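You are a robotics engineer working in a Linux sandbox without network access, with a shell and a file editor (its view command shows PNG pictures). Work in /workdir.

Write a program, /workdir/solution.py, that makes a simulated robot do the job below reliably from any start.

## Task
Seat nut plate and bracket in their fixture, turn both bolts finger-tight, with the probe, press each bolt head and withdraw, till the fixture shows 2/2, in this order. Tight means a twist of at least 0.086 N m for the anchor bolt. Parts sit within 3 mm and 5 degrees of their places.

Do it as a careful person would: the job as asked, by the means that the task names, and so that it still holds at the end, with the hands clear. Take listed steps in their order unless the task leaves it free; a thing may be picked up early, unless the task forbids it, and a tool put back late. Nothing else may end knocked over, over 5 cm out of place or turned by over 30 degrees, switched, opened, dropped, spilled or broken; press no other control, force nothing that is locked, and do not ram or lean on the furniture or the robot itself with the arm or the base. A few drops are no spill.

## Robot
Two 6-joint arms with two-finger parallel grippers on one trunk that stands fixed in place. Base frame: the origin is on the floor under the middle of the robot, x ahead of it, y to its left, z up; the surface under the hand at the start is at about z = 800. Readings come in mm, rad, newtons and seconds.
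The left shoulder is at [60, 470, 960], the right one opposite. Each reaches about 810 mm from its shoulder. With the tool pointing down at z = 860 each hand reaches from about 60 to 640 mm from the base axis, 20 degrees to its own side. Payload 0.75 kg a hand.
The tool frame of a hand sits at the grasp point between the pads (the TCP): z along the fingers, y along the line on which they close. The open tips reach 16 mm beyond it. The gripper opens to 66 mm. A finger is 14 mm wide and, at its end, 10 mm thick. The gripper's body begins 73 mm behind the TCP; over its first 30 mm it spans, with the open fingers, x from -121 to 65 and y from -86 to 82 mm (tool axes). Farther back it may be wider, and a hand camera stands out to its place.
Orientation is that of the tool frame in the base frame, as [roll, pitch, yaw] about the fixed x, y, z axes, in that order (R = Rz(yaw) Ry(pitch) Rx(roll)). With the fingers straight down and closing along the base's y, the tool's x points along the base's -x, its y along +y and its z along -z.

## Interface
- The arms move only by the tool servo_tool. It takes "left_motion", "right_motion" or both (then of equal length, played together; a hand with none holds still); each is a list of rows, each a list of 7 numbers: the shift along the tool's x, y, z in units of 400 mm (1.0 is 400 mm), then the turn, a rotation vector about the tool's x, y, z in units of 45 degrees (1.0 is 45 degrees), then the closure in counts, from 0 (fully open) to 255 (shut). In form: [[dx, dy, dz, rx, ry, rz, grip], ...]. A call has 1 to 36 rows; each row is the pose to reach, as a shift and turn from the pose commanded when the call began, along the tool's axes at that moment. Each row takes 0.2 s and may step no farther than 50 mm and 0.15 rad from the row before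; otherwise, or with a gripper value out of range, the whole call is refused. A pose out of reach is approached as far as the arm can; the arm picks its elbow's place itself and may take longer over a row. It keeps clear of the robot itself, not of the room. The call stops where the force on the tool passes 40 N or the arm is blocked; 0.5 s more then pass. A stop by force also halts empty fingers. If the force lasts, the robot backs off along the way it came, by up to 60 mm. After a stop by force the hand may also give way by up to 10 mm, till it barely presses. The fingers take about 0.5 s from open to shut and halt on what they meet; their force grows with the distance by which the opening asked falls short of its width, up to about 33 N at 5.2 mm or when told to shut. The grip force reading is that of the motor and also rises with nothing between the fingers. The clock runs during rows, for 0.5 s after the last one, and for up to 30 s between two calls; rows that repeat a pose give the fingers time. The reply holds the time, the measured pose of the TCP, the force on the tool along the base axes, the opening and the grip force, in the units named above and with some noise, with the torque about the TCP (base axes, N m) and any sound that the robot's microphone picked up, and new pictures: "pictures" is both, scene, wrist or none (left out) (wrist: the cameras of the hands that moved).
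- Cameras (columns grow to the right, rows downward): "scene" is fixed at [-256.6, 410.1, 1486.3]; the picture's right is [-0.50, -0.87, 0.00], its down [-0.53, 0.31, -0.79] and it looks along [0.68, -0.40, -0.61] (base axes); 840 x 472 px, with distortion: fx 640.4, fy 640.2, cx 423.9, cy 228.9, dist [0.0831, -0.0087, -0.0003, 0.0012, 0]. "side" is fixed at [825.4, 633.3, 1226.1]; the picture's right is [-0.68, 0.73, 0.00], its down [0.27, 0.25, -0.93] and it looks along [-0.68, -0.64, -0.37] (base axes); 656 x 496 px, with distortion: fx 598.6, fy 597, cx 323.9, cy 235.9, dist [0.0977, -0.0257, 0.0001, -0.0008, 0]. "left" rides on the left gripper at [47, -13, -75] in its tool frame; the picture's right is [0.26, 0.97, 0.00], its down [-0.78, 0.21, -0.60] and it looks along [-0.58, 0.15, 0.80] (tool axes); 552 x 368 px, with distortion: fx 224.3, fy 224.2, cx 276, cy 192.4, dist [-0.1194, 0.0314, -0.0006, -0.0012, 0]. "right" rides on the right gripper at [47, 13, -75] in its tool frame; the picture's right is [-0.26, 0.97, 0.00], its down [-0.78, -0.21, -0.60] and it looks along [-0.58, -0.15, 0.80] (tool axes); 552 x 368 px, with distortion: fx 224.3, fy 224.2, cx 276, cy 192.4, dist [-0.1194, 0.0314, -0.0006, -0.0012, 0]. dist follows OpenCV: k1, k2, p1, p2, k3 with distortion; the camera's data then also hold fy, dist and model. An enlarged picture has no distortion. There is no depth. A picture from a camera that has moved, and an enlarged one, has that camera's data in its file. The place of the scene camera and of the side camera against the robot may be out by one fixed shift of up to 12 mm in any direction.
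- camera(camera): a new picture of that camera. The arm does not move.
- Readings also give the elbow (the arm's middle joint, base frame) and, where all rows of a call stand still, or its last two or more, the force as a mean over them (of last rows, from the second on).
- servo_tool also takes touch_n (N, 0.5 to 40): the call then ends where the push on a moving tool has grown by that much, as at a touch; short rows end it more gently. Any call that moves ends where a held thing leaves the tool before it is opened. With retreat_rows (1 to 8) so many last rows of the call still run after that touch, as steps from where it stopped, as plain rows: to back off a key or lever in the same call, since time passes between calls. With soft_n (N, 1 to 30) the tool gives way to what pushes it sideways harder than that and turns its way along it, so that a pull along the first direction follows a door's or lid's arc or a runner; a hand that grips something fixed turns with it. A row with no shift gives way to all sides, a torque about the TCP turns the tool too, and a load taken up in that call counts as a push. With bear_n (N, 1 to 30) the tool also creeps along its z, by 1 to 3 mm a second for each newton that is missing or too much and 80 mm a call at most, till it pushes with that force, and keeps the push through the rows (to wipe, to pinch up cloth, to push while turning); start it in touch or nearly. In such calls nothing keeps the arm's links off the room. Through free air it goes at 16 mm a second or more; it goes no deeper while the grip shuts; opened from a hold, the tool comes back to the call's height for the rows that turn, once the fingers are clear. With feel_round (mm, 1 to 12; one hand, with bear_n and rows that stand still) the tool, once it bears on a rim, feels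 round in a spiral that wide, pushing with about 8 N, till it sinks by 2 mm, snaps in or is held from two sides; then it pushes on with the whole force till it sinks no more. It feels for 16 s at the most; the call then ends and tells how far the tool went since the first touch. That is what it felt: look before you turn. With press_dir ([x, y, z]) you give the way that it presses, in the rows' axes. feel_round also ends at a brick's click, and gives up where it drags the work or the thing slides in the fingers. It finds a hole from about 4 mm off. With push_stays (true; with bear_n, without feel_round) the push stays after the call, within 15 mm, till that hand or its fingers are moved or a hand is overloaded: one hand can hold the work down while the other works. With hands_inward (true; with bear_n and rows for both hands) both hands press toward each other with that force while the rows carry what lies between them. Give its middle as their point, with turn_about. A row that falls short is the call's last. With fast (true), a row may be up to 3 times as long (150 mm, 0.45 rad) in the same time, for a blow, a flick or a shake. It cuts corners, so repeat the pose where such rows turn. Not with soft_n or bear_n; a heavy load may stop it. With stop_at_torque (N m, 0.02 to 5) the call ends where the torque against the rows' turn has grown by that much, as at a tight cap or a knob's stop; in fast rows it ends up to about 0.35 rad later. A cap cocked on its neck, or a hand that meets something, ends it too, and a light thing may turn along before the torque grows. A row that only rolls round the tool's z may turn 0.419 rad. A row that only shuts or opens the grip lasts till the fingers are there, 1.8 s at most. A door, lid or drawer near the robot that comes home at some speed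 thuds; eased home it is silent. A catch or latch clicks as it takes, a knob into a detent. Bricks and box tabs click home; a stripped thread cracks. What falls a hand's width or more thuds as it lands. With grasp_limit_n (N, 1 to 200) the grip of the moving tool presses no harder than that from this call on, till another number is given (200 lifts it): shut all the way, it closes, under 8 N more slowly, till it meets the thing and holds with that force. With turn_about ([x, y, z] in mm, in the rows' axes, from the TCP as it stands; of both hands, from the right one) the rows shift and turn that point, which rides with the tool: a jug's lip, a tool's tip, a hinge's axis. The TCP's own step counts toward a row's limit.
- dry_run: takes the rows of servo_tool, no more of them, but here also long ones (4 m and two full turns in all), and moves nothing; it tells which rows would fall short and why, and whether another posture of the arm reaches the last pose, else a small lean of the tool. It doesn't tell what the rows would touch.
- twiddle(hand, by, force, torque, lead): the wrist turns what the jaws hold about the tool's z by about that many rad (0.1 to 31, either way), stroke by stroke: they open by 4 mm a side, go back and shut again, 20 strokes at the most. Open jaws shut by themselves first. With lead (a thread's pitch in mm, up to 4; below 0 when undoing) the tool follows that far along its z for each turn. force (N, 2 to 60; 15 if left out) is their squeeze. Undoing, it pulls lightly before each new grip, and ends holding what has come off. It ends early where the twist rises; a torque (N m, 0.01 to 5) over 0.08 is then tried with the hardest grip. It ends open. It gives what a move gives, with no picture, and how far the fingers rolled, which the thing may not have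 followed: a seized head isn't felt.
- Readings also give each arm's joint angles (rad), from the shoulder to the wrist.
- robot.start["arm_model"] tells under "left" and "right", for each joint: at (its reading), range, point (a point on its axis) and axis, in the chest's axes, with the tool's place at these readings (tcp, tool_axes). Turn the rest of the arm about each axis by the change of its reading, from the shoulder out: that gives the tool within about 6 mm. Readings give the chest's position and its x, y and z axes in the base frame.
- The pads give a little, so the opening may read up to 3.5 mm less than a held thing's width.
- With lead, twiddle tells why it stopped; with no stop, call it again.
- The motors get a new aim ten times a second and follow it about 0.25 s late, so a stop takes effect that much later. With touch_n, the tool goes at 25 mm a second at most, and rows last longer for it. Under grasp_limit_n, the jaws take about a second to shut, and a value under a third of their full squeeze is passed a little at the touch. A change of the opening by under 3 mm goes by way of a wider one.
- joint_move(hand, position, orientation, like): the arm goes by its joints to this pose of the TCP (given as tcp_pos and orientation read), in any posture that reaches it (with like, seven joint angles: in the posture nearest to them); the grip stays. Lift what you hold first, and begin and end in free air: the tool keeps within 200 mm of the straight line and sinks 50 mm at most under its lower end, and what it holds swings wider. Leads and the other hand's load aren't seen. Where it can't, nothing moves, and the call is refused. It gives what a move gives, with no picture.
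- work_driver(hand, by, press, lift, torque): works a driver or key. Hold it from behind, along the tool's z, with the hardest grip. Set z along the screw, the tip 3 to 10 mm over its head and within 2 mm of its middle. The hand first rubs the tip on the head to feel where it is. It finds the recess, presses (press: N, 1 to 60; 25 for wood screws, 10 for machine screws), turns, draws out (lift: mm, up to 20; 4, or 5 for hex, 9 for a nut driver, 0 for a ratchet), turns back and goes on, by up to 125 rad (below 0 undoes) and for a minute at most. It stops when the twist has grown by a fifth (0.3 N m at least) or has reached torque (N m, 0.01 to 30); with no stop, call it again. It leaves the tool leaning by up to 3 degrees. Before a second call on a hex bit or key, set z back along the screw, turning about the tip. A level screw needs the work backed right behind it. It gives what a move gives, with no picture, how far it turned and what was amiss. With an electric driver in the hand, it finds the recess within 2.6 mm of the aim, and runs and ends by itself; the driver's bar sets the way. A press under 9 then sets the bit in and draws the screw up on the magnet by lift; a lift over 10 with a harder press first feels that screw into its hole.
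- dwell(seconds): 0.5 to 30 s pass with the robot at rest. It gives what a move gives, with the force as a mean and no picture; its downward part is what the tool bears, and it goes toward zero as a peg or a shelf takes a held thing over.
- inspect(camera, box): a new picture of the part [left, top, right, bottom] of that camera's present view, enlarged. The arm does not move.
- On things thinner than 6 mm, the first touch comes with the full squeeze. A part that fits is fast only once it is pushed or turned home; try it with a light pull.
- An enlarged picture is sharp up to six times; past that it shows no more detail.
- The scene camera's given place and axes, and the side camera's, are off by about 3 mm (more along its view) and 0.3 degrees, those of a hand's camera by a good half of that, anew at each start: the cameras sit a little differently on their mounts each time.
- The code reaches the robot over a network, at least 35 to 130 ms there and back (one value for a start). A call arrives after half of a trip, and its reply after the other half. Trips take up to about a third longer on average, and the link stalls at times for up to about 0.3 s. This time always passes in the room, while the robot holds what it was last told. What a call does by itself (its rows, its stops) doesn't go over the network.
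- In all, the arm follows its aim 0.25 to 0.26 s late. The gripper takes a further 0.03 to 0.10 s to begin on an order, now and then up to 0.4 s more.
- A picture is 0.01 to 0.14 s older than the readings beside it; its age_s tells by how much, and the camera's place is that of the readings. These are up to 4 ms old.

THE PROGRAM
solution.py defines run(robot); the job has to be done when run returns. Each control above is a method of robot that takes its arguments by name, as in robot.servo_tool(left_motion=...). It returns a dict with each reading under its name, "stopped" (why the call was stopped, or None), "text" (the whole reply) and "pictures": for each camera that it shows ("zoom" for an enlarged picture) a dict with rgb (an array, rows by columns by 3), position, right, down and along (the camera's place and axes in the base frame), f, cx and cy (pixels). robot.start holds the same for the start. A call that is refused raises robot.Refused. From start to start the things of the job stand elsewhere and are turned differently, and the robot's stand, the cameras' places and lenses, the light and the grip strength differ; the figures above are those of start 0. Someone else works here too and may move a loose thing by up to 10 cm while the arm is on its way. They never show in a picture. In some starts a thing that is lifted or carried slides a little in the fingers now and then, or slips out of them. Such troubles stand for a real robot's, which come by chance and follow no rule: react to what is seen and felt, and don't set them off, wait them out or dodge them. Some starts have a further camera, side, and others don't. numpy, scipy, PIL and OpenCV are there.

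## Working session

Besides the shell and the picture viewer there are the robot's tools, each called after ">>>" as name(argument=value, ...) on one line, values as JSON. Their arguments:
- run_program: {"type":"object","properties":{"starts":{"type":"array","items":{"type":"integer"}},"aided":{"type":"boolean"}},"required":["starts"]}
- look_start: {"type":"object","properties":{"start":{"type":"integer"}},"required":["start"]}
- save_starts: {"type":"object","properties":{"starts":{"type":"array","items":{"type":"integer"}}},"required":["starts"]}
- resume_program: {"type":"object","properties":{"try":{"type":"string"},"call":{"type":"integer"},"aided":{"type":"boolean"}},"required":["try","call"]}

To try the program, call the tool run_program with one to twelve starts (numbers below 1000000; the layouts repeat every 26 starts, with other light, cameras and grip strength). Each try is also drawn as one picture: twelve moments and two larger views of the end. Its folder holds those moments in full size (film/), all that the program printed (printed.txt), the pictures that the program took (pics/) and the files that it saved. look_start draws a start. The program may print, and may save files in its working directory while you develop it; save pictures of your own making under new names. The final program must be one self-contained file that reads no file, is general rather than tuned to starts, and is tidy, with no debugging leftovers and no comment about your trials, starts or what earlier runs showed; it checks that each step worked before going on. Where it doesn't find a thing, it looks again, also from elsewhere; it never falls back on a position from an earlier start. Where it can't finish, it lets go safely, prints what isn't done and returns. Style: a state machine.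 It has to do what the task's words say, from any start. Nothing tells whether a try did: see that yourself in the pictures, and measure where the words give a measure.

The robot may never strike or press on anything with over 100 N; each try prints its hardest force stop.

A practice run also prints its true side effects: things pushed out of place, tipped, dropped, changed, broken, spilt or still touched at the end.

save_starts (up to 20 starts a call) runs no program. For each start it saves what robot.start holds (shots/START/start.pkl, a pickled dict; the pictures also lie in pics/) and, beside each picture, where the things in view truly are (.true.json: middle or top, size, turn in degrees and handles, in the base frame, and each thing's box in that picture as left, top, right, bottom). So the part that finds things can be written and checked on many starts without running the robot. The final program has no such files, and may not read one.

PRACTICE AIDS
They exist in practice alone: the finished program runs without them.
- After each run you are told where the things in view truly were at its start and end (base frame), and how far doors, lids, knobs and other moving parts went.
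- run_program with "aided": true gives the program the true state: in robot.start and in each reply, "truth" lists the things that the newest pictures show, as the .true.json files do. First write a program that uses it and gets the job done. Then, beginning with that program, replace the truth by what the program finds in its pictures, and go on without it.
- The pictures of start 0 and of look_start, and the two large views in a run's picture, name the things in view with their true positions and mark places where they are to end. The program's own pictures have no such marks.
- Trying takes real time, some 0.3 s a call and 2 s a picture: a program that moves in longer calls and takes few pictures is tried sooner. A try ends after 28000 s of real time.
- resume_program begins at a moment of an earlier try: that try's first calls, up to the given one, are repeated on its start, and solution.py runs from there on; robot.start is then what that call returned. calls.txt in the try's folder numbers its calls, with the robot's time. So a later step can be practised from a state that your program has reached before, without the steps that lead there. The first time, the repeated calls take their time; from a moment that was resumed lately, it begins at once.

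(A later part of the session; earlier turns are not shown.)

```bash
cd /workdir && cat src/d_*.py src/e_*.py src/f_*.py
```

```text
# ---------------------------------------------------------------- pictures and fitting shapes to them

class Fit:
    """A pose found in a picture, how much of the shape's outline supports it, and how well it is pinned down."""

    def __init__(self, pose, support=0.0, seen=0.0, information=np.zeros((6, 6))):
        self.pose, self.support, self.seen, self.information = pose, support, seen, information


class View:
    """An undistorted picture, its camera's pose, and what is known to block its sight."""

    def __init__(self, picture, camera=None):
        self.rgb = np.ascontiguousarray(picture['rgb'])
        self.f, self.centre = picture['f'], np.array([picture['cx'], picture['cy']])
        self.size = np.array(self.rgb.shape[1::-1])
        self.camera = self.given_camera(picture) if camera is None else camera
        self.blockers, self.source, self.original = [], None, None
        self._slopes, self._responses = {}, {}

    @staticmethod
    def given_camera(picture):
        camera = frame(picture['position'], picture['right'], picture['down'], picture['along'])
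        return shift(camera[:3, 3]) @ turn(rotation_vector(camera))

    @property
    def eye(self):
        return self.camera[:3, 3]

    def project(self, points):
        local = carry(inverse(self.camera), points)
        return self.centre + self.f * local[..., :2] / np.maximum(local[..., 2:], 1e-3)

    def ray(self, pixel):
        flat = (np.asarray(pixel, float) - self.centre) / self.f
        return np.concatenate([flat, np.ones_like(flat[..., :1])], axis=-1) @ self.camera[:3, :3].T

    def on_level(self, pixel, z):
        ray = self.ray(pixel)
        return self.eye + ray * (z - self.eye[2]) / ray[..., 2:]

    def scale(self, point):
        """Pixels to the millimetre at a point."""
        return self.f / max((point - self.eye) @ self.camera[:3, 2], 10.0)

    def shows(self, points, border=2):
        points = np.atleast_2d(points)
        pixels = self.project(points)
        shown = ((pixels > border) & (pixels < self.size - 1 - border)).all(axis=1)
        if self.original is not None:
            shown[shown] = self.original.shows(points[shown], border)
        for shape, pose, margin in self.blockers:
            back = inverse(pose)
            shown[shown] = ~shape.hides(carry(back, self.eye), carry(back, points[shown]), margin)
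        return shown

    def from_above(self, points, border, scale):
        """The bench around some points as a camera in the same place would show it if it looked straight down."""
        height = self.eye[2] - TABLE
        low, high = (points[:, :2].min(axis=0) - border - self.eye[:2]), (points[:, :2].max(axis=0) + border - self.eye[:2])
        width, depth = ((high - low) * scale).astype(int)
        top = View(dict(rgb=np.zeros((depth, width, 3), np.uint8), f=scale * height, cx=-low[0] * scale, cy=high[1] * scale),
                   frame(self.eye, X, -Y, -Z))
        ground = top.on_level(np.dstack(np.meshgrid(np.arange(width), np.arange(depth))), TABLE)
        smooth = cv2.GaussianBlur(self.rgb, (0, 0), max(0.35 * self.scale(points.mean(axis=0)) / scale, 0.3))
        top.rgb = cv2.remap(smooth, self.project(ground).astype(np.float32), None, cv2.INTER_LINEAR,
                            borderMode=cv2.BORDER_REPLICATE)
        top.original = self
        return top

    def outline(self, shape, pose):
        """The shape's visible edge samples: points, pixels, outward normals, weights, darkness; and their share."""
        points, tangents, outward, lengths, dark = shape.visible_edges(carry(inverse(pose), self.eye))
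        points, tangents, outward = carry(pose, points), tangents @ pose[:3, :3].T, outward @ pose[:3, :3].T
        pixels = self.project(points)
        along = self.project(points + 0.1 * tangents) - pixels
        normals = unit(along[:, ::-1] * [1, -1])
        normals *= np.where(((self.project(points + 0.1 * outward) - pixels) * normals).sum(axis=1) < 0, -1, 1)[:, None]
        weights = lengths * np.linalg.norm(np.cross(tangents, unit(points - self.eye)), axis=1)
        shown = self.shows(points)
        return (points[shown], pixels[shown], normals[shown], weights[shown], dark[shown],
                weights[shown].sum() / max(weights.sum(), 1e-9))

    def slopes(self, blur):
        if blur not in self._slopes:
            smooth = cv2.GaussianBlur(np.sqrt(self.rgb.astype(np.float32) + 12) * 22, (0, 0), blur)
            self._slopes[blur] = [cv2.Scharr(smooth, cv2.CV_32F, *order, scale=(blur + 0.6) / 32) for order in ((1, 0), (0, 1))]
        return self._slopes[blur]

    @staticmethod
    def edge_strength(dx, dy, nx, ny):
        """How strongly the colour changes across a direction and not along it, and whether it gets lighter."""
        across, along = dx * nx + dy * ny, dx * ny - dy * nx
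        strength = np.sqrt((across ** 2).mean(axis=-1)) - np.sqrt((along ** 2).mean(axis=-1))
        return np.maximum(strength, 0), across.sum(axis=-1) > 0

    def responses(self, shrink):
        """Edge maps for 16 signed directions, on a picture made smaller by `shrink`."""
        if shrink not in self._responses:
            dx, dy = (slope[::shrink, ::shrink] for slope in self.slopes(max(0.8, 0.5 * shrink)))
            rising, falling = [], []
            for angle in np.arange(8) * np.pi / 8:
                strength, lighter = self.edge_strength(dx, dy, np.float32(np.cos(angle)), np.float32(np.sin(angle)))
                strength = strength ** 2 / (strength ** 2 + 20)
                for maps, side in ((rising, lighter), (falling, ~lighter)):
                    wide = cv2.dilate(strength * side, np.ones((3, 3), np.uint8))
                    maps.append(0.5 * (wide + strength * side))
            self._responses[shrink] = rising + falling
        return self._responses[shrink]

    def search(self, shape, poses, reach, grain, level=False):
        """Tries each pose at every shift in the picture of up to `reach` mm; gives the best of each, best first."""
        scale = self.scale(carry(poses[0], shape.middle))
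        shrink = int(np.clip(round(grain * scale), 1, 8))
        radius = int(min(reach * scale, self.size.max()) / shrink) + 1
        signed = [np.pad(m, radius + 1) for m in self.responses(shrink)]
        either = [np.maximum(a, b) for a, b in zip(signed[:8], signed[8:])] * 2
        found, width = [], 2 * radius + 1
        for pose in poses:
            _, pixels, normals, weights, dark, share = self.outline(shape, pose)
            if len(pixels) < 8:
                continue
            total = np.zeros((width, width), np.float32)
            bins = np.round(np.arctan2(normals[:, 1], normals[:, 0]) * 8 / np.pi).astype(int) % 16
            for (u, v), index, weight, is_dark in zip(np.round(pixels / shrink).astype(int) + 1, bins, weights, dark):
                total += (signed if is_dark else either)[index][v:v + width, u:u + width] * np.float32(weight)
            _, best, _, place = cv2.minMaxLoc(total)
            middle = carry(pose, shape.middle)
            pixel = self.project(middle) + (np.array(place) - radius) * shrink
            moved = self.on_level(pixel, middle[2]) if level else self.eye + unit(self.ray(pixel)) * length(middle - self.eye)
            found.append(Fit(shift(moved - middle) @ pose, best / weights.sum(), share))
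        return sorted(found, key=lambda fit: -fit.support)

    def edges_near(self, pixels, normals, dark, reach):
        """The edges within `reach` pixels of each sample, along its normal: their offsets and strengths."""
        blur = 0.8 if reach < 8 else 1.3
        steps = np.arange(-np.ceil(reach) - 1, np.ceil(reach) + 1.5)
        grid = (pixels[:, None] + normals[:, None] * steps[:, None]).astype(np.float32)
        dx, dy = (cv2.remap(slope, grid, None, cv2.INTER_LINEAR) for slope in self.slopes(blur))
        strength, lighter = self.edge_strength(dx, dy, normals[:, 0, None, None], normals[:, 1, None, None])
        strength = strength * (lighter | (dark[:, None] == 0))
        before, here, after = strength[:, :-2], strength[:, 1:-1], strength[:, 2:]
        offsets = steps[1:-1] + 0.5 * (after - before) / np.maximum(2 * here - before - after, 1e-6)
        peak = (here >= before) & (here > after)
        return np.where(peak, offsets, 0), np.where(peak, here, 0)

    def refine(self, shape, pose, expected, doubt, reach=2.5):
        """Pulls a pose onto the edges within `reach` mm, held to the expected pose as far as its covariance says."""
        scale = self.scale(carry(pose, shape.middle))
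        prior, tight = np.linalg.inv(doubt), max(0.8, 0.2 * scale)
        for width in np.geomspace(max(reach * scale / 1.5, tight), tight, 5):
            points, pixels, normals, weights, dark, share = self.outline(shape, pose)
            if len(points) < 8:
                return Fit(pose)
            offsets, strengths = self.edges_near(pixels, normals, dark, 2.5 * width)
            sure = strengths ** 2 / (strengths ** 2 + 12)
            local = carry(inverse(self.camera), points)
            pull = np.c_[normals, -(normals * local[:, :2]).sum(axis=1) / local[:, 2]] * self.f / local[:, 2:]
            pull = pull @ self.camera[:3, :3].T
            jacobian = np.c_[pull, np.cross(points - pose[:3, 3], pull)]
            twist, error = np.zeros(6), twist_between(expected, pose)
            for _ in range(5):
                near = np.exp(-0.5 * ((offsets - (jacobian @ twist)[:, None]) / width) ** 2)
                votes = sure * (strengths + 10) / 20 * near
                trust = votes.sum(axis=1) / (votes.sum(axis=1) + 0.15)
                target = (votes * offsets).sum(axis=1) / (votes.sum(axis=1) + 1e-9)
                weight = trust * weights / weights.sum() * 60 * share / width ** 2
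                information = jacobian.T @ (jacobian * weight[:, None])
                twist = np.linalg.solve(information + prior, jacobian.T @ (weight * target) - prior @ error)
            pose = nudged(pose, twist)
        near = np.exp(-0.5 * ((offsets - (jacobian @ twist)[:, None]) / (1.3 * width)) ** 2)
        return Fit(pose, float((sure * near).max(axis=1) @ weights / weights.sum()), share, information)

    def locate(self, shape, expected, doubt):
        """The best fit of a shape within its doubt: straight from the expected pose, or after a search around it."""
        about_middle = lever(expected[:3, :3] @ shape.middle)
        sigma = np.sqrt(np.diag(about_middle @ doubt @ about_middle.T))
        axis = expected[:3, 2]
        spin = min(2.5 * np.sqrt(axis @ doubt[3:, 3:] @ axis), shape.period / 2)
        reach = 3 * sigma[:3].max()
        fits = [self.refine(shape, expected, expected, doubt, np.clip(reach / 2, 1.2, 3))]
        if reach > 2.5 or spin * shape.radius > 2.5:
            count = int(spin * shape.radius / 3)
            turned = [expected @ turn(Z * angle) for angle in np.arange(-count, count + 1) * spin / (count + 0.5)]
            rough = self.search(shape, turned, reach + 1, np.clip(shape.radius / 40, 0.5, 2))
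            fits += [self.refine(shape, fit.pose, expected, doubt, np.clip(shape.radius / 15, 1.5, 5)) for fit in rough[:2]]

        def merit(fit):
            twist = twist_between(expected, fit.pose)
            return fit.support - 0.002 * twist @ np.linalg.solve(doubt, twist)
        best = max(fits, key=merit)
        return self.refine(shape, best.pose, expected, doubt, 1.2) if merit(best) > 0.8 * best.support else Fit(expected)


# ---------------------------------------------------------------- one arm's links and joints

class Linkage:
    """Shoulder turn, shoulder lift, elbow, forearm roll, wrist bend and tool roll; the elbow points up."""
    UPPER, FORE, HAND, KINK = 305.85, 300.0, 199.7, 0.196

    def __init__(self, start, side):
        model = start['arm_model'][side]
        self.shoulder = np.round(np.add(start['chest position'], model['point'][1]))
        self.low, self.high = np.delete(model['range'], 2, axis=0).T

    def frames(self, q):
        """For each joint a frame whose origin lies on its axis, and last the tool's."""
        steps = (turn(Z * q[0]), turn(Y * (q[1] + self.KINK)), shift(Z * self.UPPER) @ turn(Y * (q[2] - self.KINK)),
                 turn(Z * q[3]), shift(Z * self.FORE) @ turn(Y * q[4]), turn(Z * q[5]), shift(Z * self.HAND))
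        return list(itertools.accumulate(steps, np.matmul, initial=shift(self.shoulder)))[1:]

    def tool(self, q):
        return self.frames(q)[-1]

    def jacobian(self, q):
        *joints, tool = self.frames(q)
        axes = np.array([joint[:3, column] for joint, column in zip(joints, (2, 1, 1, 2, 1, 2))])
        return np.c_[np.cross(axes, [tool[:3, 3] - joint[:3, 3] for joint in joints]), axes].T

    def to_wrist(self, poses):
        return poses[..., :3, 3] - self.HAND * poses[..., :3, 2] - self.shoulder

    def spare_reach(self, poses):
        return self.UPPER + self.FORE - np.linalg.norm(self.to_wrist(poses), axis=-1)

    def solve(self, poses, spare=1.0):
        """The joint angles for poses; where one is too far, the wrist is drawn back toward the shoulder."""
        x, y, z = np.moveaxis(self.to_wrist(poses), -1, 0)
        span = np.clip(np.sqrt(x * x + y * y + z * z), 50, self.UPPER + self.FORE - spare)
        bend = np.arccos((span ** 2 - self.UPPER ** 2 - self.FORE ** 2) / (2 * self.UPPER * self.FORE))
        heading = np.arctan2(y, x)
        lift = np.arctan2(np.hypot(x, y), z) - np.arctan2(self.FORE * np.sin(bend), self.UPPER + self.FORE * np.cos(bend))
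        forearm = Rotation.from_euler('ZY', np.stack([heading, lift + bend], axis=-1)).as_matrix()
        rest = np.swapaxes(forearm, -1, -2) @ poses[..., :3, :3]
        return np.stack([heading, lift - self.KINK, bend + self.KINK, np.arctan2(rest[..., 1, 2], rest[..., 0, 2]),
                         np.arccos(np.clip(rest[..., 2, 2], -1, 1)), np.arctan2(rest[..., 2, 1], -rest[..., 2, 0])], axis=-1)


# ---------------------------------------------------------------- what is believed, and how surely

class Belief:
    """One Kalman filter over the joints' offsets, the cameras' mounts and the things' poses: six numbers a part."""

    def __init__(self):
        self.parts, self.covariance = [], np.zeros((0, 0))

    def block(self, part):
        if part not in self.parts:
            self.parts.append(part)
            self.covariance = np.pad(self.covariance, (0, 6))
        return slice(6 * self.parts.index(part), 6 * self.parts.index(part) + 6)

    def reset(self, part, doubt):
        block = self.block(part)
        self.covariance[block], self.covariance[:, block] = 0, 0
        self.covariance[block, block] = doubt

    def loosen(self, part, doubt):
        block = self.block(part)
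        self.covariance[block, block] += doubt

    def reading(self, links):
        matrix = np.zeros((6, len(self.covariance)))
        for part, link in links:
            matrix[:, self.block(part)] += link
        return matrix

    def doubt(self, links):
        matrix = self.reading(links)
        return matrix @ self.covariance @ matrix.T

    def learn(self, links, doubt, twist, information):
        """Takes in that a fit, begun with this doubt, moved by this twist and gained this information."""
        gain = self.covariance @ self.reading(links).T @ np.linalg.inv(doubt)
        self.covariance -= gain @ (doubt - np.linalg.inv(np.linalg.inv(doubt) + information)) @ gain.T
        self.covariance = (self.covariance + self.covariance.T) / 2
        for part, correction in zip(self.parts, (gain @ twist).reshape(-1, 6)):
            part.correct(correction)


class Body:
    """Something with an estimated pose: in the base frame, or in the frame of the hand that it rides on."""

    def __init__(self, name, shape=None):
        self.name, self.shape, self.local, self.rider = name, shape, None, None

    @property
    def found(self):
        return self.local is not None

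    @property
    def pose(self):
        return self.local if self.rider is None else self.rider.pose @ self.local

    @property
    def middle(self):
        return carry(self.pose, self.shape.middle)

    def correct(self, twist):
        self.local = nudged(self.local, twist)

    def links(self, point):
        """How the errors of the filter's parts move a point that is fixed to this body."""
        if self.rider is None:
            return [(self, lever(point - self.pose[:3, 3]))]
        tool = self.rider.pose
        return [(self, lever(point - self.pose[:3, 3]) @ np.kron(np.eye(2), tool[:3, :3])),
                (self.rider, lever(point - tool[:3, 3]) @ self.rider.jacobian)]
```

```bash
cd /workdir && cat src/g_*.py src/h_*.py src/i_*.py
```

```text
# ---------------------------------------------------------------- moving a soft arm precisely

class Setback(Exception):
    """A step did not work out; the state that it belongs to may be tried again."""


class Arm:
    """An arm that is told true poses. It allows for its joints' offsets and for the slack that their friction leaves.

    `aim` is what the motors were last told. `edges` tells, for each joint, by how much its aim must lead it before
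    it moves down or up.
    """
    OPEN = 66.0
    SCATTER = np.array([1.2, 2.0, 2.0, 2.0, 2.2, 2.2]) / 1000
    SUBSETS = np.array(list(itertools.product((False, True), repeat=6)))[1:]

    def __init__(self, robot, side, belief):
        self.robot, self.side, self.belief = robot, side, belief
        self.linkage = Linkage(robot.start, side)
        self.offsets, self.closure, self.held = np.zeros(6), 0.0, None
        self.q = self.linkage.solve(self.read_pose(robot.start))
        self.gap, self.force = robot.start[side + '_finger_gap'], np.zeros(3)
        self.aim = self.edges = self.heading = None
        self.forget_aim()
        belief.reset(self, np.diag((np.array([1.0, 1.0, 1.0, 2.5, 2.5, 3.0]) * DEG) ** 2))

    def forget_aim(self):
        self.aim, self.edges, self.heading = self.q, np.outer((-1, 1), self.slack(self.q)), np.zeros(6)

    def slack(self, q):
        """Half the play of each joint; that of the shoulder grows with the arm's reach."""
        reach = length(self.linkage.frames(q)[4][:2, 3] - self.linkage.shoulder[:2])
        return np.array([1.8, 2 + 0.04 * reach, 6.5, 2.6, 3.2, 2.4]) / 1000

    def read_pose(self, reply):
        axes = Rotation.from_euler('xyz', reply[self.side + '_orientation']).as_matrix()
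        return frame(reply[self.side + '_tcp_pos'], *axes.T)

    def note(self, reply):
        q = self.linkage.solve(self.read_pose(reply), spare=0.01)
        travel = np.minimum(np.abs(q - self.q), 0.5)
        self.belief.loosen(self, np.diag((travel + 0.2 * travel.max()) * (np.array([1, 1.5, 2, 4, 4, 3]) / 1000) ** 2))
        self.q, self.gap, self.force = q, reply[self.side + '_finger_gap'], np.array(reply[self.side + '_force'])
        return reply

    def correct(self, change):
        self.offsets = self.offsets + change

    @property
    def joints(self):
        return self.q + self.offsets

    @property
    def pose(self):
        return self.linkage.tool(self.joints)

    @property
    def jacobian(self):
        return self.linkage.jacobian(self.joints)

    def send(self, aims, **options):
        back = inverse(self.linkage.tool(self.aim))
        rows = [np.r_[twist_between(np.eye(4), back @ self.linkage.tool(aim)) / np.repeat([400, np.pi / 4], 3),
                      self.closure].tolist() for aim in aims]
        reply = self.note(self.robot.servo_tool(**{self.side + '_motion': rows}, **options))
        self.aim = aims[-1]
        if reply['stopped']:
            self.forget_aim()
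            raise Setback(f'the {self.side} arm was stopped: {reply["stopped"]}')

    def play(self, path, touching=False):
        """Runs through true joint angles, a row each, aiming past them by the slack.

        What a joint then still lacks is put down to its friction and load, unless the hand may be touching something.
        """
        for first in range(0, len(path), 24):
            piece = np.array(path[first:first + 24]) - self.offsets
            lead, slack, run, aims = self.aim - self.q, self.slack(self.q), np.zeros(6), []
            for q, step in zip(piece, np.diff(piece, axis=0, prepend=[self.q])):
                edges = self.edges + np.outer((-1, 1), self.slack(q) - slack)
                lead = lead + np.minimum(np.abs(step) / 0.0008, 1) * (np.where(step > 0, edges[1], edges[0]) - lead)
                run = np.where(run * step < 0, 0, run) + step
                aims.append(q + lead)
            self.send(aims + aims[-1:])
            self.edges, moved = edges, np.abs(run) > 0.0008
            self.heading = np.where(moved, np.sign(run), self.heading)
            if not touching:
                self.learn_edges((piece[-1] - self.q) * moved, run)

    def learn_edges(self, lack, run):
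        """Shifts the edge that each joint ran toward; after a long run the other edge follows it."""
        ahead, joints = (run > 0).astype(int), np.arange(6)
        edge = self.edges[ahead, joints] + 0.75 * np.clip(lack, -0.02, 0.02)
        usual, share = 2 * self.slack(self.q), np.minimum(np.abs(run) / 0.04, 1)
        sign = 2 * ahead - 1
        width = np.clip(sign * (edge - self.edges[1 - ahead, joints]), 0.6 * usual, 1.4 * usual)
        self.edges[ahead, joints], self.edges[1 - ahead, joints] = edge, edge - sign * (width + share * (usual - width))

    def paced(self, corners, pace):
        """Joint angles along straight runs between corners, at up to `pace` mm a row, easing in and out."""
        dense = np.vstack([np.linspace(a, b, 12, endpoint=False) for a, b in zip(corners, corners[1:])] + [corners[-1]])
        poses = [self.linkage.tool(q) for q in dense]
        twists = np.array([twist_between(a, b) for a, b in zip(poses, poses[1:])])
        cost = np.maximum(np.linalg.norm(twists[:, :3], axis=1), 330 * np.linalg.norm(twists[:, 3:], axis=1))
        way = np.r_[0, np.cumsum(cost + 1e-6)]
        steps = np.ones(int(way[-1] / pace) + 2)
        steps[[0, -1]] = 0.5
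        marks = np.cumsum(steps) / steps.sum() * way[-1]
        return np.column_stack([np.interp(marks, way, column) for column in dense.T])

    def follow(self, corners, pace, touching=False):
        self.play(self.paced([self.joints, *corners], pace), touching)

    def glide(self, target, pace=12.0, touching=False):
        """Goes the straight way to a pose."""
        start = self.pose
        twist = twist_between(start, target)
        shares = np.linspace(0, 1, int(length(twist[:3]) / 15) + 2)[1:]
        corners = self.linkage.solve(np.array([nudged(start, share * twist) for share in shares]))
        corners[:, 5] = np.unwrap(np.r_[self.joints[5], corners[:, 5]])[1:]
        self.follow(corners, pace, touching)

    def miss(self, target, point):
        """The twist from the hand to its target, about a point of the hand."""
        pose = self.pose
        return np.r_[carry(target, point) - carry(pose, point), twist_between(pose, target)[3:]]

    def settle(self, target, point=(0, 0, 10), across=0.5, upward=1.0, degrees=0.7, tries=8):
        """Closes in on a pose, each time moving just those joints whose scatter is worth it."""
        weights = 1 / np.r_[across, across, upward, np.broadcast_to(degrees, 3) * DEG]
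        for _ in range(tries):
            miss = self.miss(target, point) * weights
            if np.abs(miss).max() < 1:
                return True
            effect = lever(self.pose[:3, :3] @ point) @ self.jacobian * weights[:, None]
            slack, best = self.slack(self.q), (np.inf, None)
            for subset in self.SUBSETS:
                part, step = effect[:, subset], np.zeros(6)
                step[subset] = np.linalg.solve(part.T @ part + 300 * np.eye(subset.sum()), part.T @ miss)
                scatter = np.hypot(self.SCATTER, 0.25 * slack * (step * self.heading < 0)) * subset
                cost = ((miss - effect @ step) ** 2).sum() + 0.5 * ((effect * scatter) ** 2).sum()
                best = min(best, (cost, step), key=lambda pair: pair[0])
            self.play([self.joints + best[1] * min(1, 0.03 / max(np.abs(best[1]).max(), 1e-9))])
        return np.abs(self.miss(target, point) * weights).max() < 1

    def set_gap(self, gap, **options):
        self.closure = float(np.clip(255 * (1 - gap / self.OPEN), 0, 255))
        self.send([self.aim] * 2, **options)


# ---------------------------------------------------------------- cameras, and following things with them

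class Camera(Body):
    """A camera, fixed or on a hand. Its pictures are taken enlarged around points of interest."""

    def __init__(self, robot, name, belief, arm=None):
        super().__init__(name)
        self.robot, self.belief, self.rider = robot, belief, arm
        picture = robot.start['pictures'][name]
        self.size = np.array(picture['rgb'].shape[1::-1])
        self.matrix = np.array([[picture['f'], 0, picture['cx']], [0, picture.get('fy', picture['f']), picture['cy']], [0, 0, 1]])
        self.distortion = np.array(picture.get('dist', np.zeros(5)), float)
        self.local = View.given_camera(picture)
        if arm is not None:
            self.local = inverse(arm.read_pose(robot.start)) @ self.local
        self.given_mount = self.local
        belief.reset(self, spread(9, 0.4) if arm is None else spread(1.8, 0.25))

    def frame_for(self, points, border):
        """The box of the camera's own picture that holds these points, or None if they are out of its sight."""
        local = carry(inverse(self.pose), points)
        flat = np.clip(local[:, :2] / np.maximum(local[:, 2:], 1e-3), -1.6, 1.6)
        pixels = cv2.projectPoints(np.c_[flat, np.ones(len(flat))], np.zeros(3), np.zeros(3), self.matrix, self.distortion)[0][:, 0]
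        pad = border * self.matrix[0, 0] / max(local[:, 2].mean(), 50)
        low, high = np.maximum(pixels.min(axis=0) - pad, 0), np.minimum(pixels.max(axis=0) + pad, self.size)
        if (high - low < 4).any():
            return None
        half = max((high - low) / self.size, key=abs).clip(1 / 6, 1) * self.size / 2
        middle = np.clip((low + high) / 2, half, self.size - half)
        return [int(round(value)) for value in (*(middle - half), *(middle + half))]

    def shoot(self, points=None, border=10):
        box_ = [0, 0, *self.size.tolist()] if points is None else self.frame_for(np.atleast_2d(points), border)
        if box_ is None:
            return None
        picture = self.robot.inspect(camera=self.name, box=box_)['pictures']['zoom']
        if self.rider is not None:
            self.rider.q = self.rider.linkage.solve(View.given_camera(picture) @ inverse(self.given_mount), spare=0.01)
        view = View(picture, self.pose)
        view.source = self
        return view

    def calibrate(self):
        """Finds where the camera sits on its hand from where it sees the fingers."""
        tool, fingers = self.rider.pose, finger_shape(self.rider.gap)
        view = self.shoot(carry(tool, fingers.corners[fingers.corners[:, 2] > 0]), 14)
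        view.camera = self.local
        links = [(self, -lever(-self.local[:3, 3]))]
        doubt = self.belief.doubt(links) + spread(0.3, 0.1)
        rough = view.search(fingers, [np.eye(4)], 6, 0.4)
        fit = view.refine(fingers, rough[0].pose, np.eye(4), doubt, 3) if rough else Fit(None)
        if fit.support > 0.5:
            self.belief.learn(links, doubt, twist_between(np.eye(4), fit.pose), fit.information)
        return fit.support > 0.5


# ---------------------------------------------------------------- the bench: its things, and the room between them

FRONT, BACK, RIGHT_END, LEFT_END = -117.5, 152.0, -350.0, 460.0     # the free strip of the bench, about the fixture
FURNITURE = Shape([box((FRONT, 600), (-570, 1200), (-40, 0)), box((BACK + 2, 600), (-290, 290), (0, 12)),
                   box((172, 600), (-570, 1200), (0, 64)), box((220, 280), (-280, -205), (0, 130)),
                   box((220, 280), (205, 280), (0, 130)), box((200, 600), (560, 1200), (0, 420))], 200)
ROBOT_BEAM = Shape([box((-200, 195), (-640, 640), (600, 845))], 200)
UNSEEN = Shape([box((215, 1000), (-1000, 1000), (600, TABLE + 185))], 400)       # wherever the probe might stand


def lattice(x, y, z, step):
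    """Points on the faces of a box."""
    points = np.array(list(itertools.product(*(np.linspace(a, b, int(abs(b - a) / step) + 2) for a, b in (x, y, z)))))
    return points[((points == points.min(axis=0)) | (points == points.max(axis=0))).any(axis=1)]


def hand_cloud():
    """Rows of point, wanted clearance, and the side to which the point moves as the fingers open."""
    rows = []
    for z, half, thick in ((16.2, 7.7, 10), (12, 7.7, 10), (8, 7.7, 10), (3, 7.7, 10), (-3, 7.7, 10.5), (-10, 9, 13),
                           (-18, 19, 24), (-26, 19, 24), (-35, 19, 24), (-45, 28, 26), (-57, 28, 26), (-70, 28, 26)):
        outline = np.unique(lattice((-half, half), (0 if z > -15 else 3, thick), (z, z), 4 if z > -15 else 8), axis=0)
        rows += [(x, side * y, z, np.interp(z, (-60, -30, 0), (4, 1.2, 0.8)), side) for x, y, _ in outline for side in (1, -1)]
    for x, y, z in (((-40, 30), (-86, 86), (-110, -73)), ((25, 66), (-32, 32), (-110, -72)),
                    ((-122, -35), (-40, 40), (-165, -88)), ((-45, 35), (-45, 45), (-200, -110))):
        rows += [(*point, 7, 0) for point in lattice(x, y, z, 19)]
    return np.array(rows)


HAND = hand_cloud()


class Bench:
    """Knows where the things are, keeps that up from pictures, and tells how much room a motion has."""

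    def __init__(self, belief):
        self.belief = belief
        self.fixture, self.holder, self.block = Body('fixture', FIXTURE), Body('holder', HOLDER), Body('block', BLOCK)
        self.plate, self.bracket, self.probe = Body('nut plate', PLATE), Body('bracket', BRACKET), Body('probe', PROBE)
        self.bolts = [Body('first bolt', BOLT), Body('second bolt', BOLT)]
        self.things = [self.fixture, self.holder, self.block, self.plate, self.bracket, self.probe, *self.bolts]

    def set_down(self, thing, pose, mm, degrees):
        if thing.rider is not None:
            thing.rider.held = None
        thing.local, thing.rider = pose, None
        self.belief.reset(thing, spread(mm, degrees))

    def take_up(self, thing, arm, local):
        thing.local, thing.rider, arm.held = local, arm, thing
        self.belief.reset(thing, spread((1.5, 0.8, 1.5), (3, 4, 3)))

    def blockers(self, view, seen=None):
        """What may stand between a camera and a thing."""
        found = [(thing.shape, thing.pose, 0.6) for thing in self.things if thing.found and thing is not seen]
        arm = view.source.rider
        return found + ([] if arm is None else [(finger_shape(arm.gap, whole=True), arm.pose, 0.8)])

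    def track(self, thing, view, least=0.45):
        """Fits a thing near where it is expected; a good fit goes into the belief."""
        if view is None:
            return False
        view.camera, view.blockers = view.source.pose, self.blockers(view, thing)
        expected = thing.pose
        origin = expected[:3, 3]
        links = thing.links(origin) + [(part, -link) for part, link in view.source.links(origin)]
        distance = length(thing.middle - view.eye)
        doubt = self.belief.doubt(links) + spread(np.array([1, 1, 5]) * (0.06 + distance / 1500), 0.2, view.camera)
        fit = view.locate(thing.shape, expected, doubt)
        if fit.support < least or fit.seen < 0.1:
            return False
        self.belief.learn(links, doubt, twist_between(expected, fit.pose), fit.information)
        return True

    def obstacles(self, without=()):
        fixed = [(ROBOT_BEAM, np.eye(4))] + ([(FURNITURE, self.fixture.pose)] if self.fixture.found else [])
        fixed += [] if self.probe.found else [(UNSEEN, np.eye(4))]
        return fixed + [(thing.shape, thing.pose) for thing in self.things
                        if thing.found and thing.rider is None and thing not in without]

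    @staticmethod
    def clearance(points, wanted, obstacles, enough=12.0):
        """By how much the points clear the obstacles beyond what each of them wants, counted up to `enough`."""
        least = enough
        for shape, pose in obstacles:
            local = carry(inverse(pose), points)
            near = np.maximum(shape.low - local, local - shape.high).max(axis=1) < wanted + least
            for solid in shape.solids if near.any() else ():
                close = np.flatnonzero(near)
                close = close[np.maximum(solid.low - local[close], local[close] - solid.high).max(axis=1) < wanted[close] + least]
                if len(close):
                    least = min(least, (solid.distance(local[close]) - wanted[close]).min())
        return least

    @staticmethod
    def arm_cloud(arm, q, gap, held=None):
        """Points of an arm, its hand and what that holds, with the clearance that each wants."""
        frames = arm.linkage.frames(q)
        elbow, wrist = frames[2][:3, 3], frames[4][:3, 3]
        links = np.vstack([np.linspace((arm.linkage.shoulder + elbow) / 2, elbow, 6), np.linspace(elbow, wrist, 12)])
        points = [carry(frames[-1], HAND[:, :3] + np.outer(HAND[:, 4], Y * gap / 2)), links]
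        wanted = [HAND[:, 3], np.full(len(links), 45.0)]
        if held is not None:
            points.append(carry(frames[-1] @ held.local, held.shape.cloud))
            wanted.append(np.full(len(held.shape.cloud), 1.0))
        return np.vstack(points), np.concatenate(wanted)
```

```bash
cd /workdir && cat src/j_*.py src/k_*.py src/l_*.py test2.py
```

```text
# ---------------------------------------------------------------- choosing grasps and ways

DOWN = np.diag([-1.0, 1.0, -1.0, 1.0])
LEANS = np.array([0, 8, 16, 24, 32, 40, 48, 56, 64, -8, -16, -24, -32, -40, -48, -56, -64]) * DEG


class Grasp:
    """The tool's pose in a thing's frame, the thing's width there, and the room that each finger gets on letting go."""

    def __init__(self, hold, width, cost=0.0, release=3.5):
        self.hold, self.width, self.cost, self.release = hold, width, cost, release


class Leg:
    """One pick and place: which arm, which grasp and opening, and where the thing goes."""

    def __init__(self, cost, arm=None, grasp=None, opening=None, goal=None):
        self.cost, self.arm, self.grasp, self.opening, self.goal = cost, arm, grasp, opening, goal


def grasps_on(shape, pose):
    """The ways to grip a thing that lies so: the fingers close level, and the tool may lean about that line."""
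    axis = pose[:3, 2]
    if shape in (PLATE, BRACKET):
        closings = [pose[:3, 0], -pose[:3, 0]]
    elif abs(axis[2]) > np.cos(25 * DEG):
        closings = [pose[:3, :3] @ (np.cos(a), np.sin(a), 0) for a in np.arange(0, 360, 20) * DEG]
    else:
        closings = [unit(np.cross(Z, axis)), unit(np.cross(axis, Z))]
    # where the pads go, how far behind the fingers' ends, the width there, a cost, the room on letting go
    spots = {PLATE: [((0, 0, 8.5), 5, 23.8, 0, 3.5)], BRACKET: [((29.5, 0, 25), 4, 3, 0, 3)],
             BOLT: [((0, 0, 23.2), 3.5, 16, 0, 3.5), ((0, 0, 25), 3, 16, 0.6, 3.5), ((0, 0, 6), 4, 9.8, 3, 3.5)],
             PROBE: [((0, 0, 140), 6, 32, 0, 4), ((0, 0, 110), 6, 32, 1.5, 4)]}[shape]
    found = []
    for closing, lean, (point, depth, width, cost, release) in itertools.product(closings, LEANS, spots):
        approach = turn(closing * lean)[:3, :3] @ unit(closing[2] * closing - Z)
        tool = frame(carry(pose, point), np.cross(closing, approach), closing, approach) @ shift(0, 0, depth - 16.2)
        found.append(Grasp(inverse(pose) @ tool, width, cost, release))
    return found


def turned_copies(shape, pose):
    """The poses in which a thing serves equally well."""
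    count = {PLATE: 2, BRACKET: 1}.get(shape, 24)
    return np.array([pose @ turn(Z * 2 * np.pi * k / count) for k in range(count)])


def resting(shape, x, y, heading=0.0, tilt=0.0):
    """A thing's pose on the bench, its middle at x, y and its z tilted toward the heading."""
    pose = turn(Z * heading) @ turn(Y * tilt)
    middle = carry(pose, shape.middle)
    return shift(x - middle[0], y - middle[1], TABLE - carry(pose, shape.corners)[:, 2].min()) @ pose


class Planner:
    def __init__(self, bench, arms):
        self.bench, self.arms = bench, arms

    @staticmethod
    def strain(arm, tools):
        """How ill these poses suit an arm: by their lean, its stretch and its joints' ends. Out of reach is infinite."""
        linkage = arm.linkage
        q = linkage.solve(tools) - arm.offsets
        spare = np.minimum(linkage.spare_reach(tools), linkage.spare_reach(shift(0, 0, 25) @ tools))
        lean = np.arccos(np.clip(-tools[:, 2, 2], -1, 1))
        cost = (lean / 0.45) ** 2 + (np.maximum(50 - spare, 0) / 30) ** 2 + (q[:, 5] / 2.4) ** 4 + (q[:, 3] / 1.5) ** 2
        unfit = (spare < 4) | (q[:, 4] < 0.3) | ((q < linkage.low + 0.15) | (q > linkage.high - 0.15)).any(axis=1)
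        return np.where(unfit, np.inf, cost)

    def tightness(self, arm, tool, gap, obstacles):
        """A cost for the little room that a hand has at a pose, above it, and on its way back from it."""
        least = np.inf
        for pose in (tool, tool @ shift(0, 0, -18), tool @ shift(0, 0, -45), shift(0, 0, 25) @ tool):
            points, wanted = self.bench.arm_cloud(arm, arm.linkage.solve(pose), gap)
            if self.bench.clearance(points, wanted, obstacles, 0.1) < 0:
                return np.inf
            high = points[:, 2] > tool[2, 3] - 4
            least = min(least, self.bench.clearance(points[high], wanted[high], obstacles, 8))
        return ((8 - least) / 5) ** 2

    def opening(self, arm, shape, pose, grasp, obstacles):
        """How wide to open for a grasp, and what it costs."""
        tool = pose @ grasp.hold
        points, _ = self.bench.arm_cloud(arm, arm.linkage.solve(tool), grasp.width + 2.5)
        if self.bench.clearance(points, np.zeros(len(points)), [(shape, pose)], 0.1) < 0:
            return np.inf, None
        for room, cost in ((8, 0), (4, 1.5)):
            cost += self.tightness(arm, tool, grasp.width + 2 * room, obstacles)
            if cost < np.inf:
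                return cost, grasp.width + 2 * room
        return np.inf, None

    def best_end(self, arm, grasp, goals, obstacles, bound=np.inf):
        """The goal, of several, at which this grasp costs least, and that cost."""
        tools = goals @ grasp.hold
        costs, best = self.strain(arm, tools), (bound, None)
        for index in np.argsort(costs):
            if costs[index] >= best[0]:
                break
            cost = costs[index] + self.tightness(arm, tools[index], grasp.width + 2 * grasp.release, obstacles)
            if cost < best[0]:
                best = cost, goals[index]
        return best

    def direct(self, thing, pose, goals, ignore=(), bound=40.0):
        """The cheapest single pick and place from a pose to any of the goals."""
        grasps, obstacles = grasps_on(thing.shape, pose), self.bench.obstacles([thing, *ignore])
        holds, options = np.array([grasp.hold for grasp in grasps]), []
        for arm in self.arms:
            starts = self.strain(arm, pose @ holds) + [grasp.cost for grasp in grasps]
            starts += 0.1 * np.abs(arm.linkage.solve(pose @ holds) - arm.joints).max(axis=1)
            usable = np.flatnonzero(starts < bound)
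            if len(usable):
                ends = self.strain(arm, (goals[None] @ holds[usable, None]).reshape(-1, 4, 4)).reshape(len(usable), -1)
                options += [(starts[k] + end, starts[k], arm, grasps[k]) for k, end in zip(usable, ends.min(axis=1))]
        best = Leg(bound)
        for least, start, arm, grasp in sorted(options, key=lambda option: option[0]):
            if least >= best.cost:
                break
            cost, opening = self.opening(arm, thing.shape, pose, grasp, obstacles)
            if least + cost < best.cost:
                end, goal = self.best_end(arm, grasp, goals, obstacles, best.cost - start - cost)
                if goal is not None:
                    best = Leg(start + cost + end, arm, grasp, opening, goal)
        return best if best.arm else Leg(np.inf)

    def route(self, arm, target):
        """Joint angles at the corners of a way to a pose: as low as has room, and drawn in toward the shoulder if need be."""
        linkage, obstacles = arm.linkage, self.bench.obstacles()
        ends = arm.pose, target
        first, last = arm.joints, linkage.solve(target, spare=3)

        def room(q):
            return self.bench.clearance(*self.bench.arm_cloud(arm, q, arm.gap, arm.held), obstacles)

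        def via(pose, q, height, pull):
            inward = unit((linkage.shoulder - pose[:3, 3]) * [1, 1, 0])
            corner = linkage.solve(shift(pull * inward + Z * max(height - pose[2, 3], 0)) @ pose, spare=8)
            return np.r_[corner[:5], np.clip(q[5] + wrapped(corner[5] - q[5]), -2.95, 2.95)]

        at_ends = room(first), room(last)
        if at_ends[1] < -1:
            raise Setback(f'the {arm.side} arm has no room where it is to go')
        low = min(pose[2, 3] for pose in ends)
        best = (-np.inf, None)
        for rise, pull in sorted(itertools.product((0, 25, 50, 80, 115, 150, 190, 240), (0, 70, 150)), key=sum):
            corners = [first]
            for pose, q, pulled in ((ends[0], first, 0), (ends[0], first, pull), (ends[1], last, pull), (ends[1], last, 0)):
                corners.append(via(pose, q, low + rise, pulled))
            path = arm.paced(corners + [last], 14)
            lack = np.inf
            for index in np.argsort(-np.minimum(np.arange(len(path)), np.arange(len(path))[::-1]) % 5, kind='stable'):
                wanted = min(12, at_ends[0] + 1.5 * index - 1, at_ends[1] + 1.5 * (len(path) - 1 - index) - 1)
                lack = min(lack, room(path[index]) - wanted)
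                if lack < min(best[0], 0):
                    break
            if lack > best[0]:
                best = lack, corners[1:] + [last]
            if lack >= 0:
                break
        if best[0] < -9:
            raise Setback(f'the {arm.side} arm has no free way')
        return best[1]


# ---------------------------------------------------------------- looking for things

class Scout:
    """Carries the hands' cameras about and finds the things on the bench."""
    SIGHT = unit(np.array([-0.15, 0.0, 1.0]))       # the middle of what a hand's camera sees past the fingers

    def __init__(self, robot):
        self.robot, self.belief = robot, Belief()
        self.bench = Bench(self.belief)
        self.arms = [Arm(robot, side, self.belief) for side in ('left', 'right')]
        self.cameras = {arm: Camera(robot, arm.side, self.belief, arm) for arm in self.arms}
        self.fixed_cameras = [Camera(robot, name, self.belief) for name in ('scene', 'side') if name in robot.start['pictures']]
        self.planner = Planner(self.bench, self.arms)

    @staticmethod
    def rest_pose(arm):
        return shift(arm.linkage.shoulder + (230, 0, 130)) @ DOWN

    def at_rest(self, arm):
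        return length(arm.pose[:3, 3] - self.rest_pose(arm)[:3, 3]) < 40

    def park(self, arm):
        if not self.at_rest(arm):
            arm.follow(self.planner.route(arm, self.rest_pose(arm)), 40)

    def travel(self, arm, target):
        for other in self.arms:
            if other is not arm:
                self.park(other)
        arm.follow(self.planner.route(arm, target), 14 if arm.held else 40)

    def go_see(self, point, distance, arms=None, along=-Z, turned=0.0, thing=None):
        """Brings a hand's camera to where it sees a point: if it can, along that direction and turned so about it."""
        aims = np.array([turn(Z * heading) @ turn(Y * tilt) @ turn(Z * (roll - heading)) @ DOWN
                         for tilt in np.array([0, 15, 30, 45]) * DEG for heading in np.arange(12 if tilt else 1) * 30 * DEG
                         for roll in np.arange(8) * 45 * DEG])
        sights = aims[:, :3, :3] @ self.SIGHT
        wishes = 12 * (1 - sights @ along) + 1.5 * (1 + aims[:, :2, 0] @ (np.cos(turned), np.sin(turned)))
        options = []
        for arm, stretch in itertools.product(arms or self.arms, (1, 1.25, 1.6)):
            poses = shift(point) @ aims @ shift(-self.cameras[arm].local[:3, 3] - stretch * distance * self.SIGHT)
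            costs = self.planner.strain(arm, poses, upright=0) + wishes + 5 * (stretch - 1) + 1.0 * self.at_rest(arm)
            options += [(cost, arm, pose) for cost, pose in zip(costs, poses) if cost < np.inf]
        obstacles = self.bench.obstacles()
        solids = [(other.shape, inverse(other.pose)) for other in self.bench.things
                  if other.found and other.rider is None and other is not thing]
        for _, arm, pose in sorted(options, key=lambda option: option[0]):
            eye = carry(pose, self.cameras[arm].local[:3, 3])
            target = (point + 12 * unit(eye - point))[None]
            if any(shape.hides(carry(back, eye), carry(back, target), 4)[0] for shape, back in solids):
                continue
            if self.bench.clearance(*self.bench.arm_cloud(arm, arm.linkage.solve(pose), arm.gap, arm.held), obstacles) >= 12:
                self.travel(arm, pose)
                return arm
        raise Setback('no hand can get a view of the place')

    def look(self, arm, *things, border=12):
        """One picture around some things, and whether each was found in it."""
        view = self.cameras[arm].shoot(np.vstack([carry(thing.pose, thing.shape.corners) for thing in things]), border)
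        return [self.bench.track(thing, view) for thing in things]

    def picture(self, camera, points=None, border=10):
        view = camera.shoot(points, border)
        if view is not None:
            view.blockers = self.bench.blockers(view)
        return view

    def find_fixture(self):
        """Looks along the bench till the fixture shows."""
        fixture = self.bench.fixture
        for turns, x, y in itertools.product((np.arange(-2, 3), np.arange(-60, 60)), (400, 500, 320), (0, 220, -220)):
            arm = self.go_see(np.array([x, y, TABLE]), 400)
            view = self.picture(self.cameras[arm], [(x, y, TABLE)], 260)
            places = [(x + dx, y + dy, TABLE) for dx in (-80, 0, 80) for dy in range(-200, 201, 100)]
            top = view.from_above(np.array(places), 170, 0.8)
            fits = [fit for place in places for fit in
                    top.search(FIXTURE, [shift(place) @ turn(Z * k * 3 * DEG) for k in turns], 55, 2.5, level=True)[:1]]
            for fit in sorted(fits, key=lambda fit: -fit.support * min(fit.seen + 0.3, 1))[:2]:
                say('   fixture candidate', fit.pose[:3, 3], fit.support, fit.seen)
                self.bench.set_down(fixture, fit.pose, (40, 40, 0.3), (0.1, 0.1, 4))
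                if self.calibrate_on_fixture(arm, fit):
                    return True
                fixture.local = None
        return False


# ---------------------------------------------------------------- picking up and putting down

class Hands:
    """The two arms at the bench."""

    def __init__(self, robot):
        self.robot, self.belief = robot, Belief()
        self.bench = Bench(self.belief)
        self.arms = [Arm(robot, side, self.belief) for side in ('left', 'right')]
        self.cameras = {arm: Camera(robot, arm.side, self.belief, arm) for arm in self.arms}
        self.planner = Planner(self.bench, self.arms)

    def rest_pose(self, arm):
        return shift(arm.linkage.shoulder + (230, 0, 130)) @ DOWN

    def travel(self, arm, target):
        for other in self.arms:
            if other is not arm:
                self.park(other)
        arm.follow(self.planner.route(arm, target), 12 if arm.held else 40)

    def park(self, arm):
        if length(arm.pose[:3, 3] - self.rest_pose(arm)[:3, 3]) > 40:
            arm.follow(self.planner.route(arm, self.rest_pose(arm)), 40)

    def look(self, arm, *things, border=12):
        """One picture around some things, and whether each was found in it."""
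        view = self.cameras[arm].shoot(np.vstack([carry(thing.pose, thing.shape.corners) for thing in things]), border)
        return [self.bench.track(thing, view) for thing in things]

    def pick(self, thing, leg):
        arm, grasp = leg.arm, leg.grasp

        def tool(back):
            return thing.pose @ grasp.hold @ shift(0, 0, -back)
        arm.set_gap(leg.opening)
        self.travel(arm, tool(60))
        self.belief.loosen(thing, spread((3, 3, 0), (0, 0, 3)))
        if not self.look(arm, thing, border=20)[0]:
            raise Setback(f'the {thing.name} is not where it was')
        arm.glide(tool(22))
        self.look(arm, thing)
        arm.settle(tool(14), across=1.0, upward=2.5, degrees=1.5)
        arm.glide(tool(1), pace=5)
        arm.settle(tool(0), across=0.5, upward=0.8, degrees=1.0)
        self.look(arm, thing)
        arm.settle(tool(0), across=0.6, upward=0.8, degrees=1.2)
        local = inverse(arm.pose) @ thing.pose
        arm.set_gap(0, grasp_limit_n=200)
        self.bench.take_up(thing, arm, local)
        self.look(arm, thing)
        arm.glide(shift(0, 0, 18) @ arm.pose, pace=5)
        self.belief.loosen(thing, spread(1, 3))
        self.look(arm, thing)

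    def put(self, thing, goal, entry, marks, stop=-2.5):
        arm = thing.rider

        def tool(up):
            return shift(0, 0, up) @ goal() @ inverse(thing.local)
        self.travel(arm, tool(entry + 20))
        self.belief.loosen(thing, spread(1, 2))
        self.look(arm, *marks, thing)
        point = thing.local[:3, 3]
        arm.glide(tool(entry + 9), pace=6)
        for attempt in range(5):
            self.look(arm, *marks, thing)
            arm.glide(tool(entry + 4), pace=2)
            arm.settle(tool(entry + 3), point, across=0.35, upward=1.8, degrees=(0.9, 0.9, 0.3))
            arm.glide(tool(entry - 5), pace=1.5, touching=True)
            say('   first', tw(twist_between(goal(), thing.pose)), arm.force)
            if thing.pose[2, 3] - goal()[2, 3] < entry - 2:
                arm.glide(tool(stop), pace=1.5, touching=True)
                say('   second', tw(twist_between(goal(), thing.pose)), arm.force)
                break
            arm.glide(tool(entry + 9), pace=3)
        self.look(arm, *marks, thing)

    def release(self, thing, grasp):
        arm, pose = thing.rider, thing.pose
        arm.set_gap(arm.gap + 2 * grasp.release + 1)
        self.bench.set_down(thing, pose, 1.5, 2)
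        arm.glide(arm.pose @ shift(0, 0, -35), pace=6)
def test(robot):
    H=Hands(robot); b=H.bench; from_truth(H,robot.start['truth'])
    for a in H.arms[::-1]:
        H.travel(a,shift(0,0,-110)@H.rest_pose(a)@shift(-90,0,0)); say('calib',H.cameras[a].calibrate(),H.cameras[a].local[:3,3])
        for dx,yaw,z in ((-70,0,200),(-40,-.9,150),(-40,.9,150)):
            T=b.fixture.pose@shift(dx,0,z)@turn(Z*yaw)@DOWN
            d=(a.linkage.shoulder-T[:3,3])*[1,1,0]; 
            if length(d)>500: T=shift(unit(d)*(length(d)-500))@T
            H.travel(a,T); H.look(a,b.fixture,border=30)
        say('offsets',a.offsets/DEG,H.cameras[a].local[:3,3])
    def move(thing,rel,entry,marks,stop=-2.5):
        t=time.time(); up=shift(0,0,max(stop,0)); leg=H.planner.direct(thing,thing.pose,turned_copies(thing.shape,b.fixture.pose@up@rel))
        say('PLAN',thing.name,leg.cost,leg.arm.side,'%.1fs'%(time.time()-t),'lean',np.degrees(np.arccos(-leg.grasp.hold[2,2])))
        rel=inverse(b.fixture.pose@up)@leg.goal
        H.pick(thing,leg); say('in hand',tw(twist_between(inverse(leg.grasp.hold),thing.local)))
        H.put(thing,lambda:b.fixture.pose@rel,entry,marks,stop); say('at',tw(twist_between(b.fixture.pose@rel,thing.pose)),'in hand',tw(twist_between(inverse(leg.grasp.hold),thing.local)))
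        H.release(thing,leg.grasp); b.set_down(thing,b.fixture.pose@rel,1,1); H.look(leg.arm,*marks,thing); say('left at',tw(twist_between(b.fixture.pose@rel,thing.pose)))
        return leg.arm
    if False:
        t=b.bracket; home=t.pose.copy()
        for cycle in range(6):
          try:
            leg=H.planner.direct(t,t.pose,home[None]); a=leg.arm
            if cycle%2: leg.grasp.hold=leg.grasp.hold@shift(0,0,8)
            H.pick(t,leg); say('HAND',cycle,tw(twist_between(inverse(leg.grasp.hold),t.local)),a.gap)
            T=a.pose
            for d in (0,0,0,-50,0,-50,0):
                if d==0 and length(a.pose[:3,3]-T[:3,3])<10: robot.dwell(seconds=4)
                else: a.glide(shift(d,0,0)@T,pace=12)
                H.belief.loosen(t,spread(1.5,3)); H.look(a,t); say('HAND',d,tw(twist_between(inverse(leg.grasp.hold),t.local)),a.gap)
            a.glide(home@inverse(t.local),pace=3,touching=True); H.release(t,leg.grasp)
          except Setback as e:
            say('HAND',e); a.set_gap(20); a.held=None; a.glide(shift(0,0,60)@a.pose); H.cameras[a].shoot()
            x=[x for x in robot.truth if x['name']=='anchor bracket'][0]; say('HAND',x['centre'],x['tilt'])
            b.set_down(t,shift(*x['centre'][:2],800)@turn(Z*(x['yaw']+90)*DEG),(2,2,.3),(.2,.2,1))
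        return
    move(b.plate,shift(NEST_X,0,DECK),6.8,[b.fixture])
    move(b.bracket,shift(BRACKET_X,0,REST),16.8,[b.fixture],9.5)
    b.fixture.shape=LOADED_FIXTURE
    b.bolts.sort(key=lambda t:-t.pose[1,3]); bolt=b.bolts[0]
    a=move(bolt,shift(NEST_X,HOLE_Y,REST-2),4.2,[b.fixture,b.bracket])
    def tool(z,yaw=0): return shift(bolt.pose[0,3],bolt.pose[1,3],z)@turn(Z*yaw)@DOWN
    a.set_gap(24); z=800+24+19.5+16.2
    H.travel(a,tool(z+25)); H.look(a,b.fixture,bolt); a.glide(tool(z+1),pace=3); a.settle(tool(z))
    H.look(a,b.fixture,bolt)
    say('limits',a.linkage.low,a.linkage.high)
    def truth():
        H.cameras[a].shoot(carry(bolt.pose,BOLT.corners),15)
        return [(x['centre'],x['yaw']) for x in robot.truth if x['name']=='anchor bolt'][:1]
    def roll(to,dz=0,**k):
        d=to-a.aim[5]; n=int(abs(d)/.4)+1
        rows=[[0,0,dz*i/n/400,0,0,d*i/n/(np.pi/4),a.closure] for i in range(1,n+1)]
        r=a.note(robot.servo_tool(**{a.side+'_motion':rows+rows[-1:]*2},**k))
        a.aim=a.aim.copy(); a.aim[5]=to
        if r['stopped']: a.forget_aim()
        say('roll',a.q[5].round(2),'off',(a.pose[:3,3]-bolt.pose[:3,3]),a.gap,a.force,r[a.side+'_moment'],r['t'])
        return r['stopped']
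    for k in range(13):
        roll(-2.6)
        T=shift(*bolt.pose[:2,3],0)@shift(0,0,bolt.pose[2,3]+20+16.2)@turn(Z*np.arctan2(-a.pose[1,0],-a.pose[0,0]))@DOWN
        a.settle(T,across=.7,upward=.8,degrees=1.5)
        a.set_gap(0); st=roll(2.6,stop_at_torque=.2); a.set_gap(23)
        t=truth(); say('truth',t)
        bolt.local[2,3]=t[0][0][2]-13
        if st: break
    for c in('scene','side'):
        if c in robot.start['pictures']: Camera(robot,c,H.belief).shoot(carry(b.fixture.pose,[NEST_X,0,30]),70)
```

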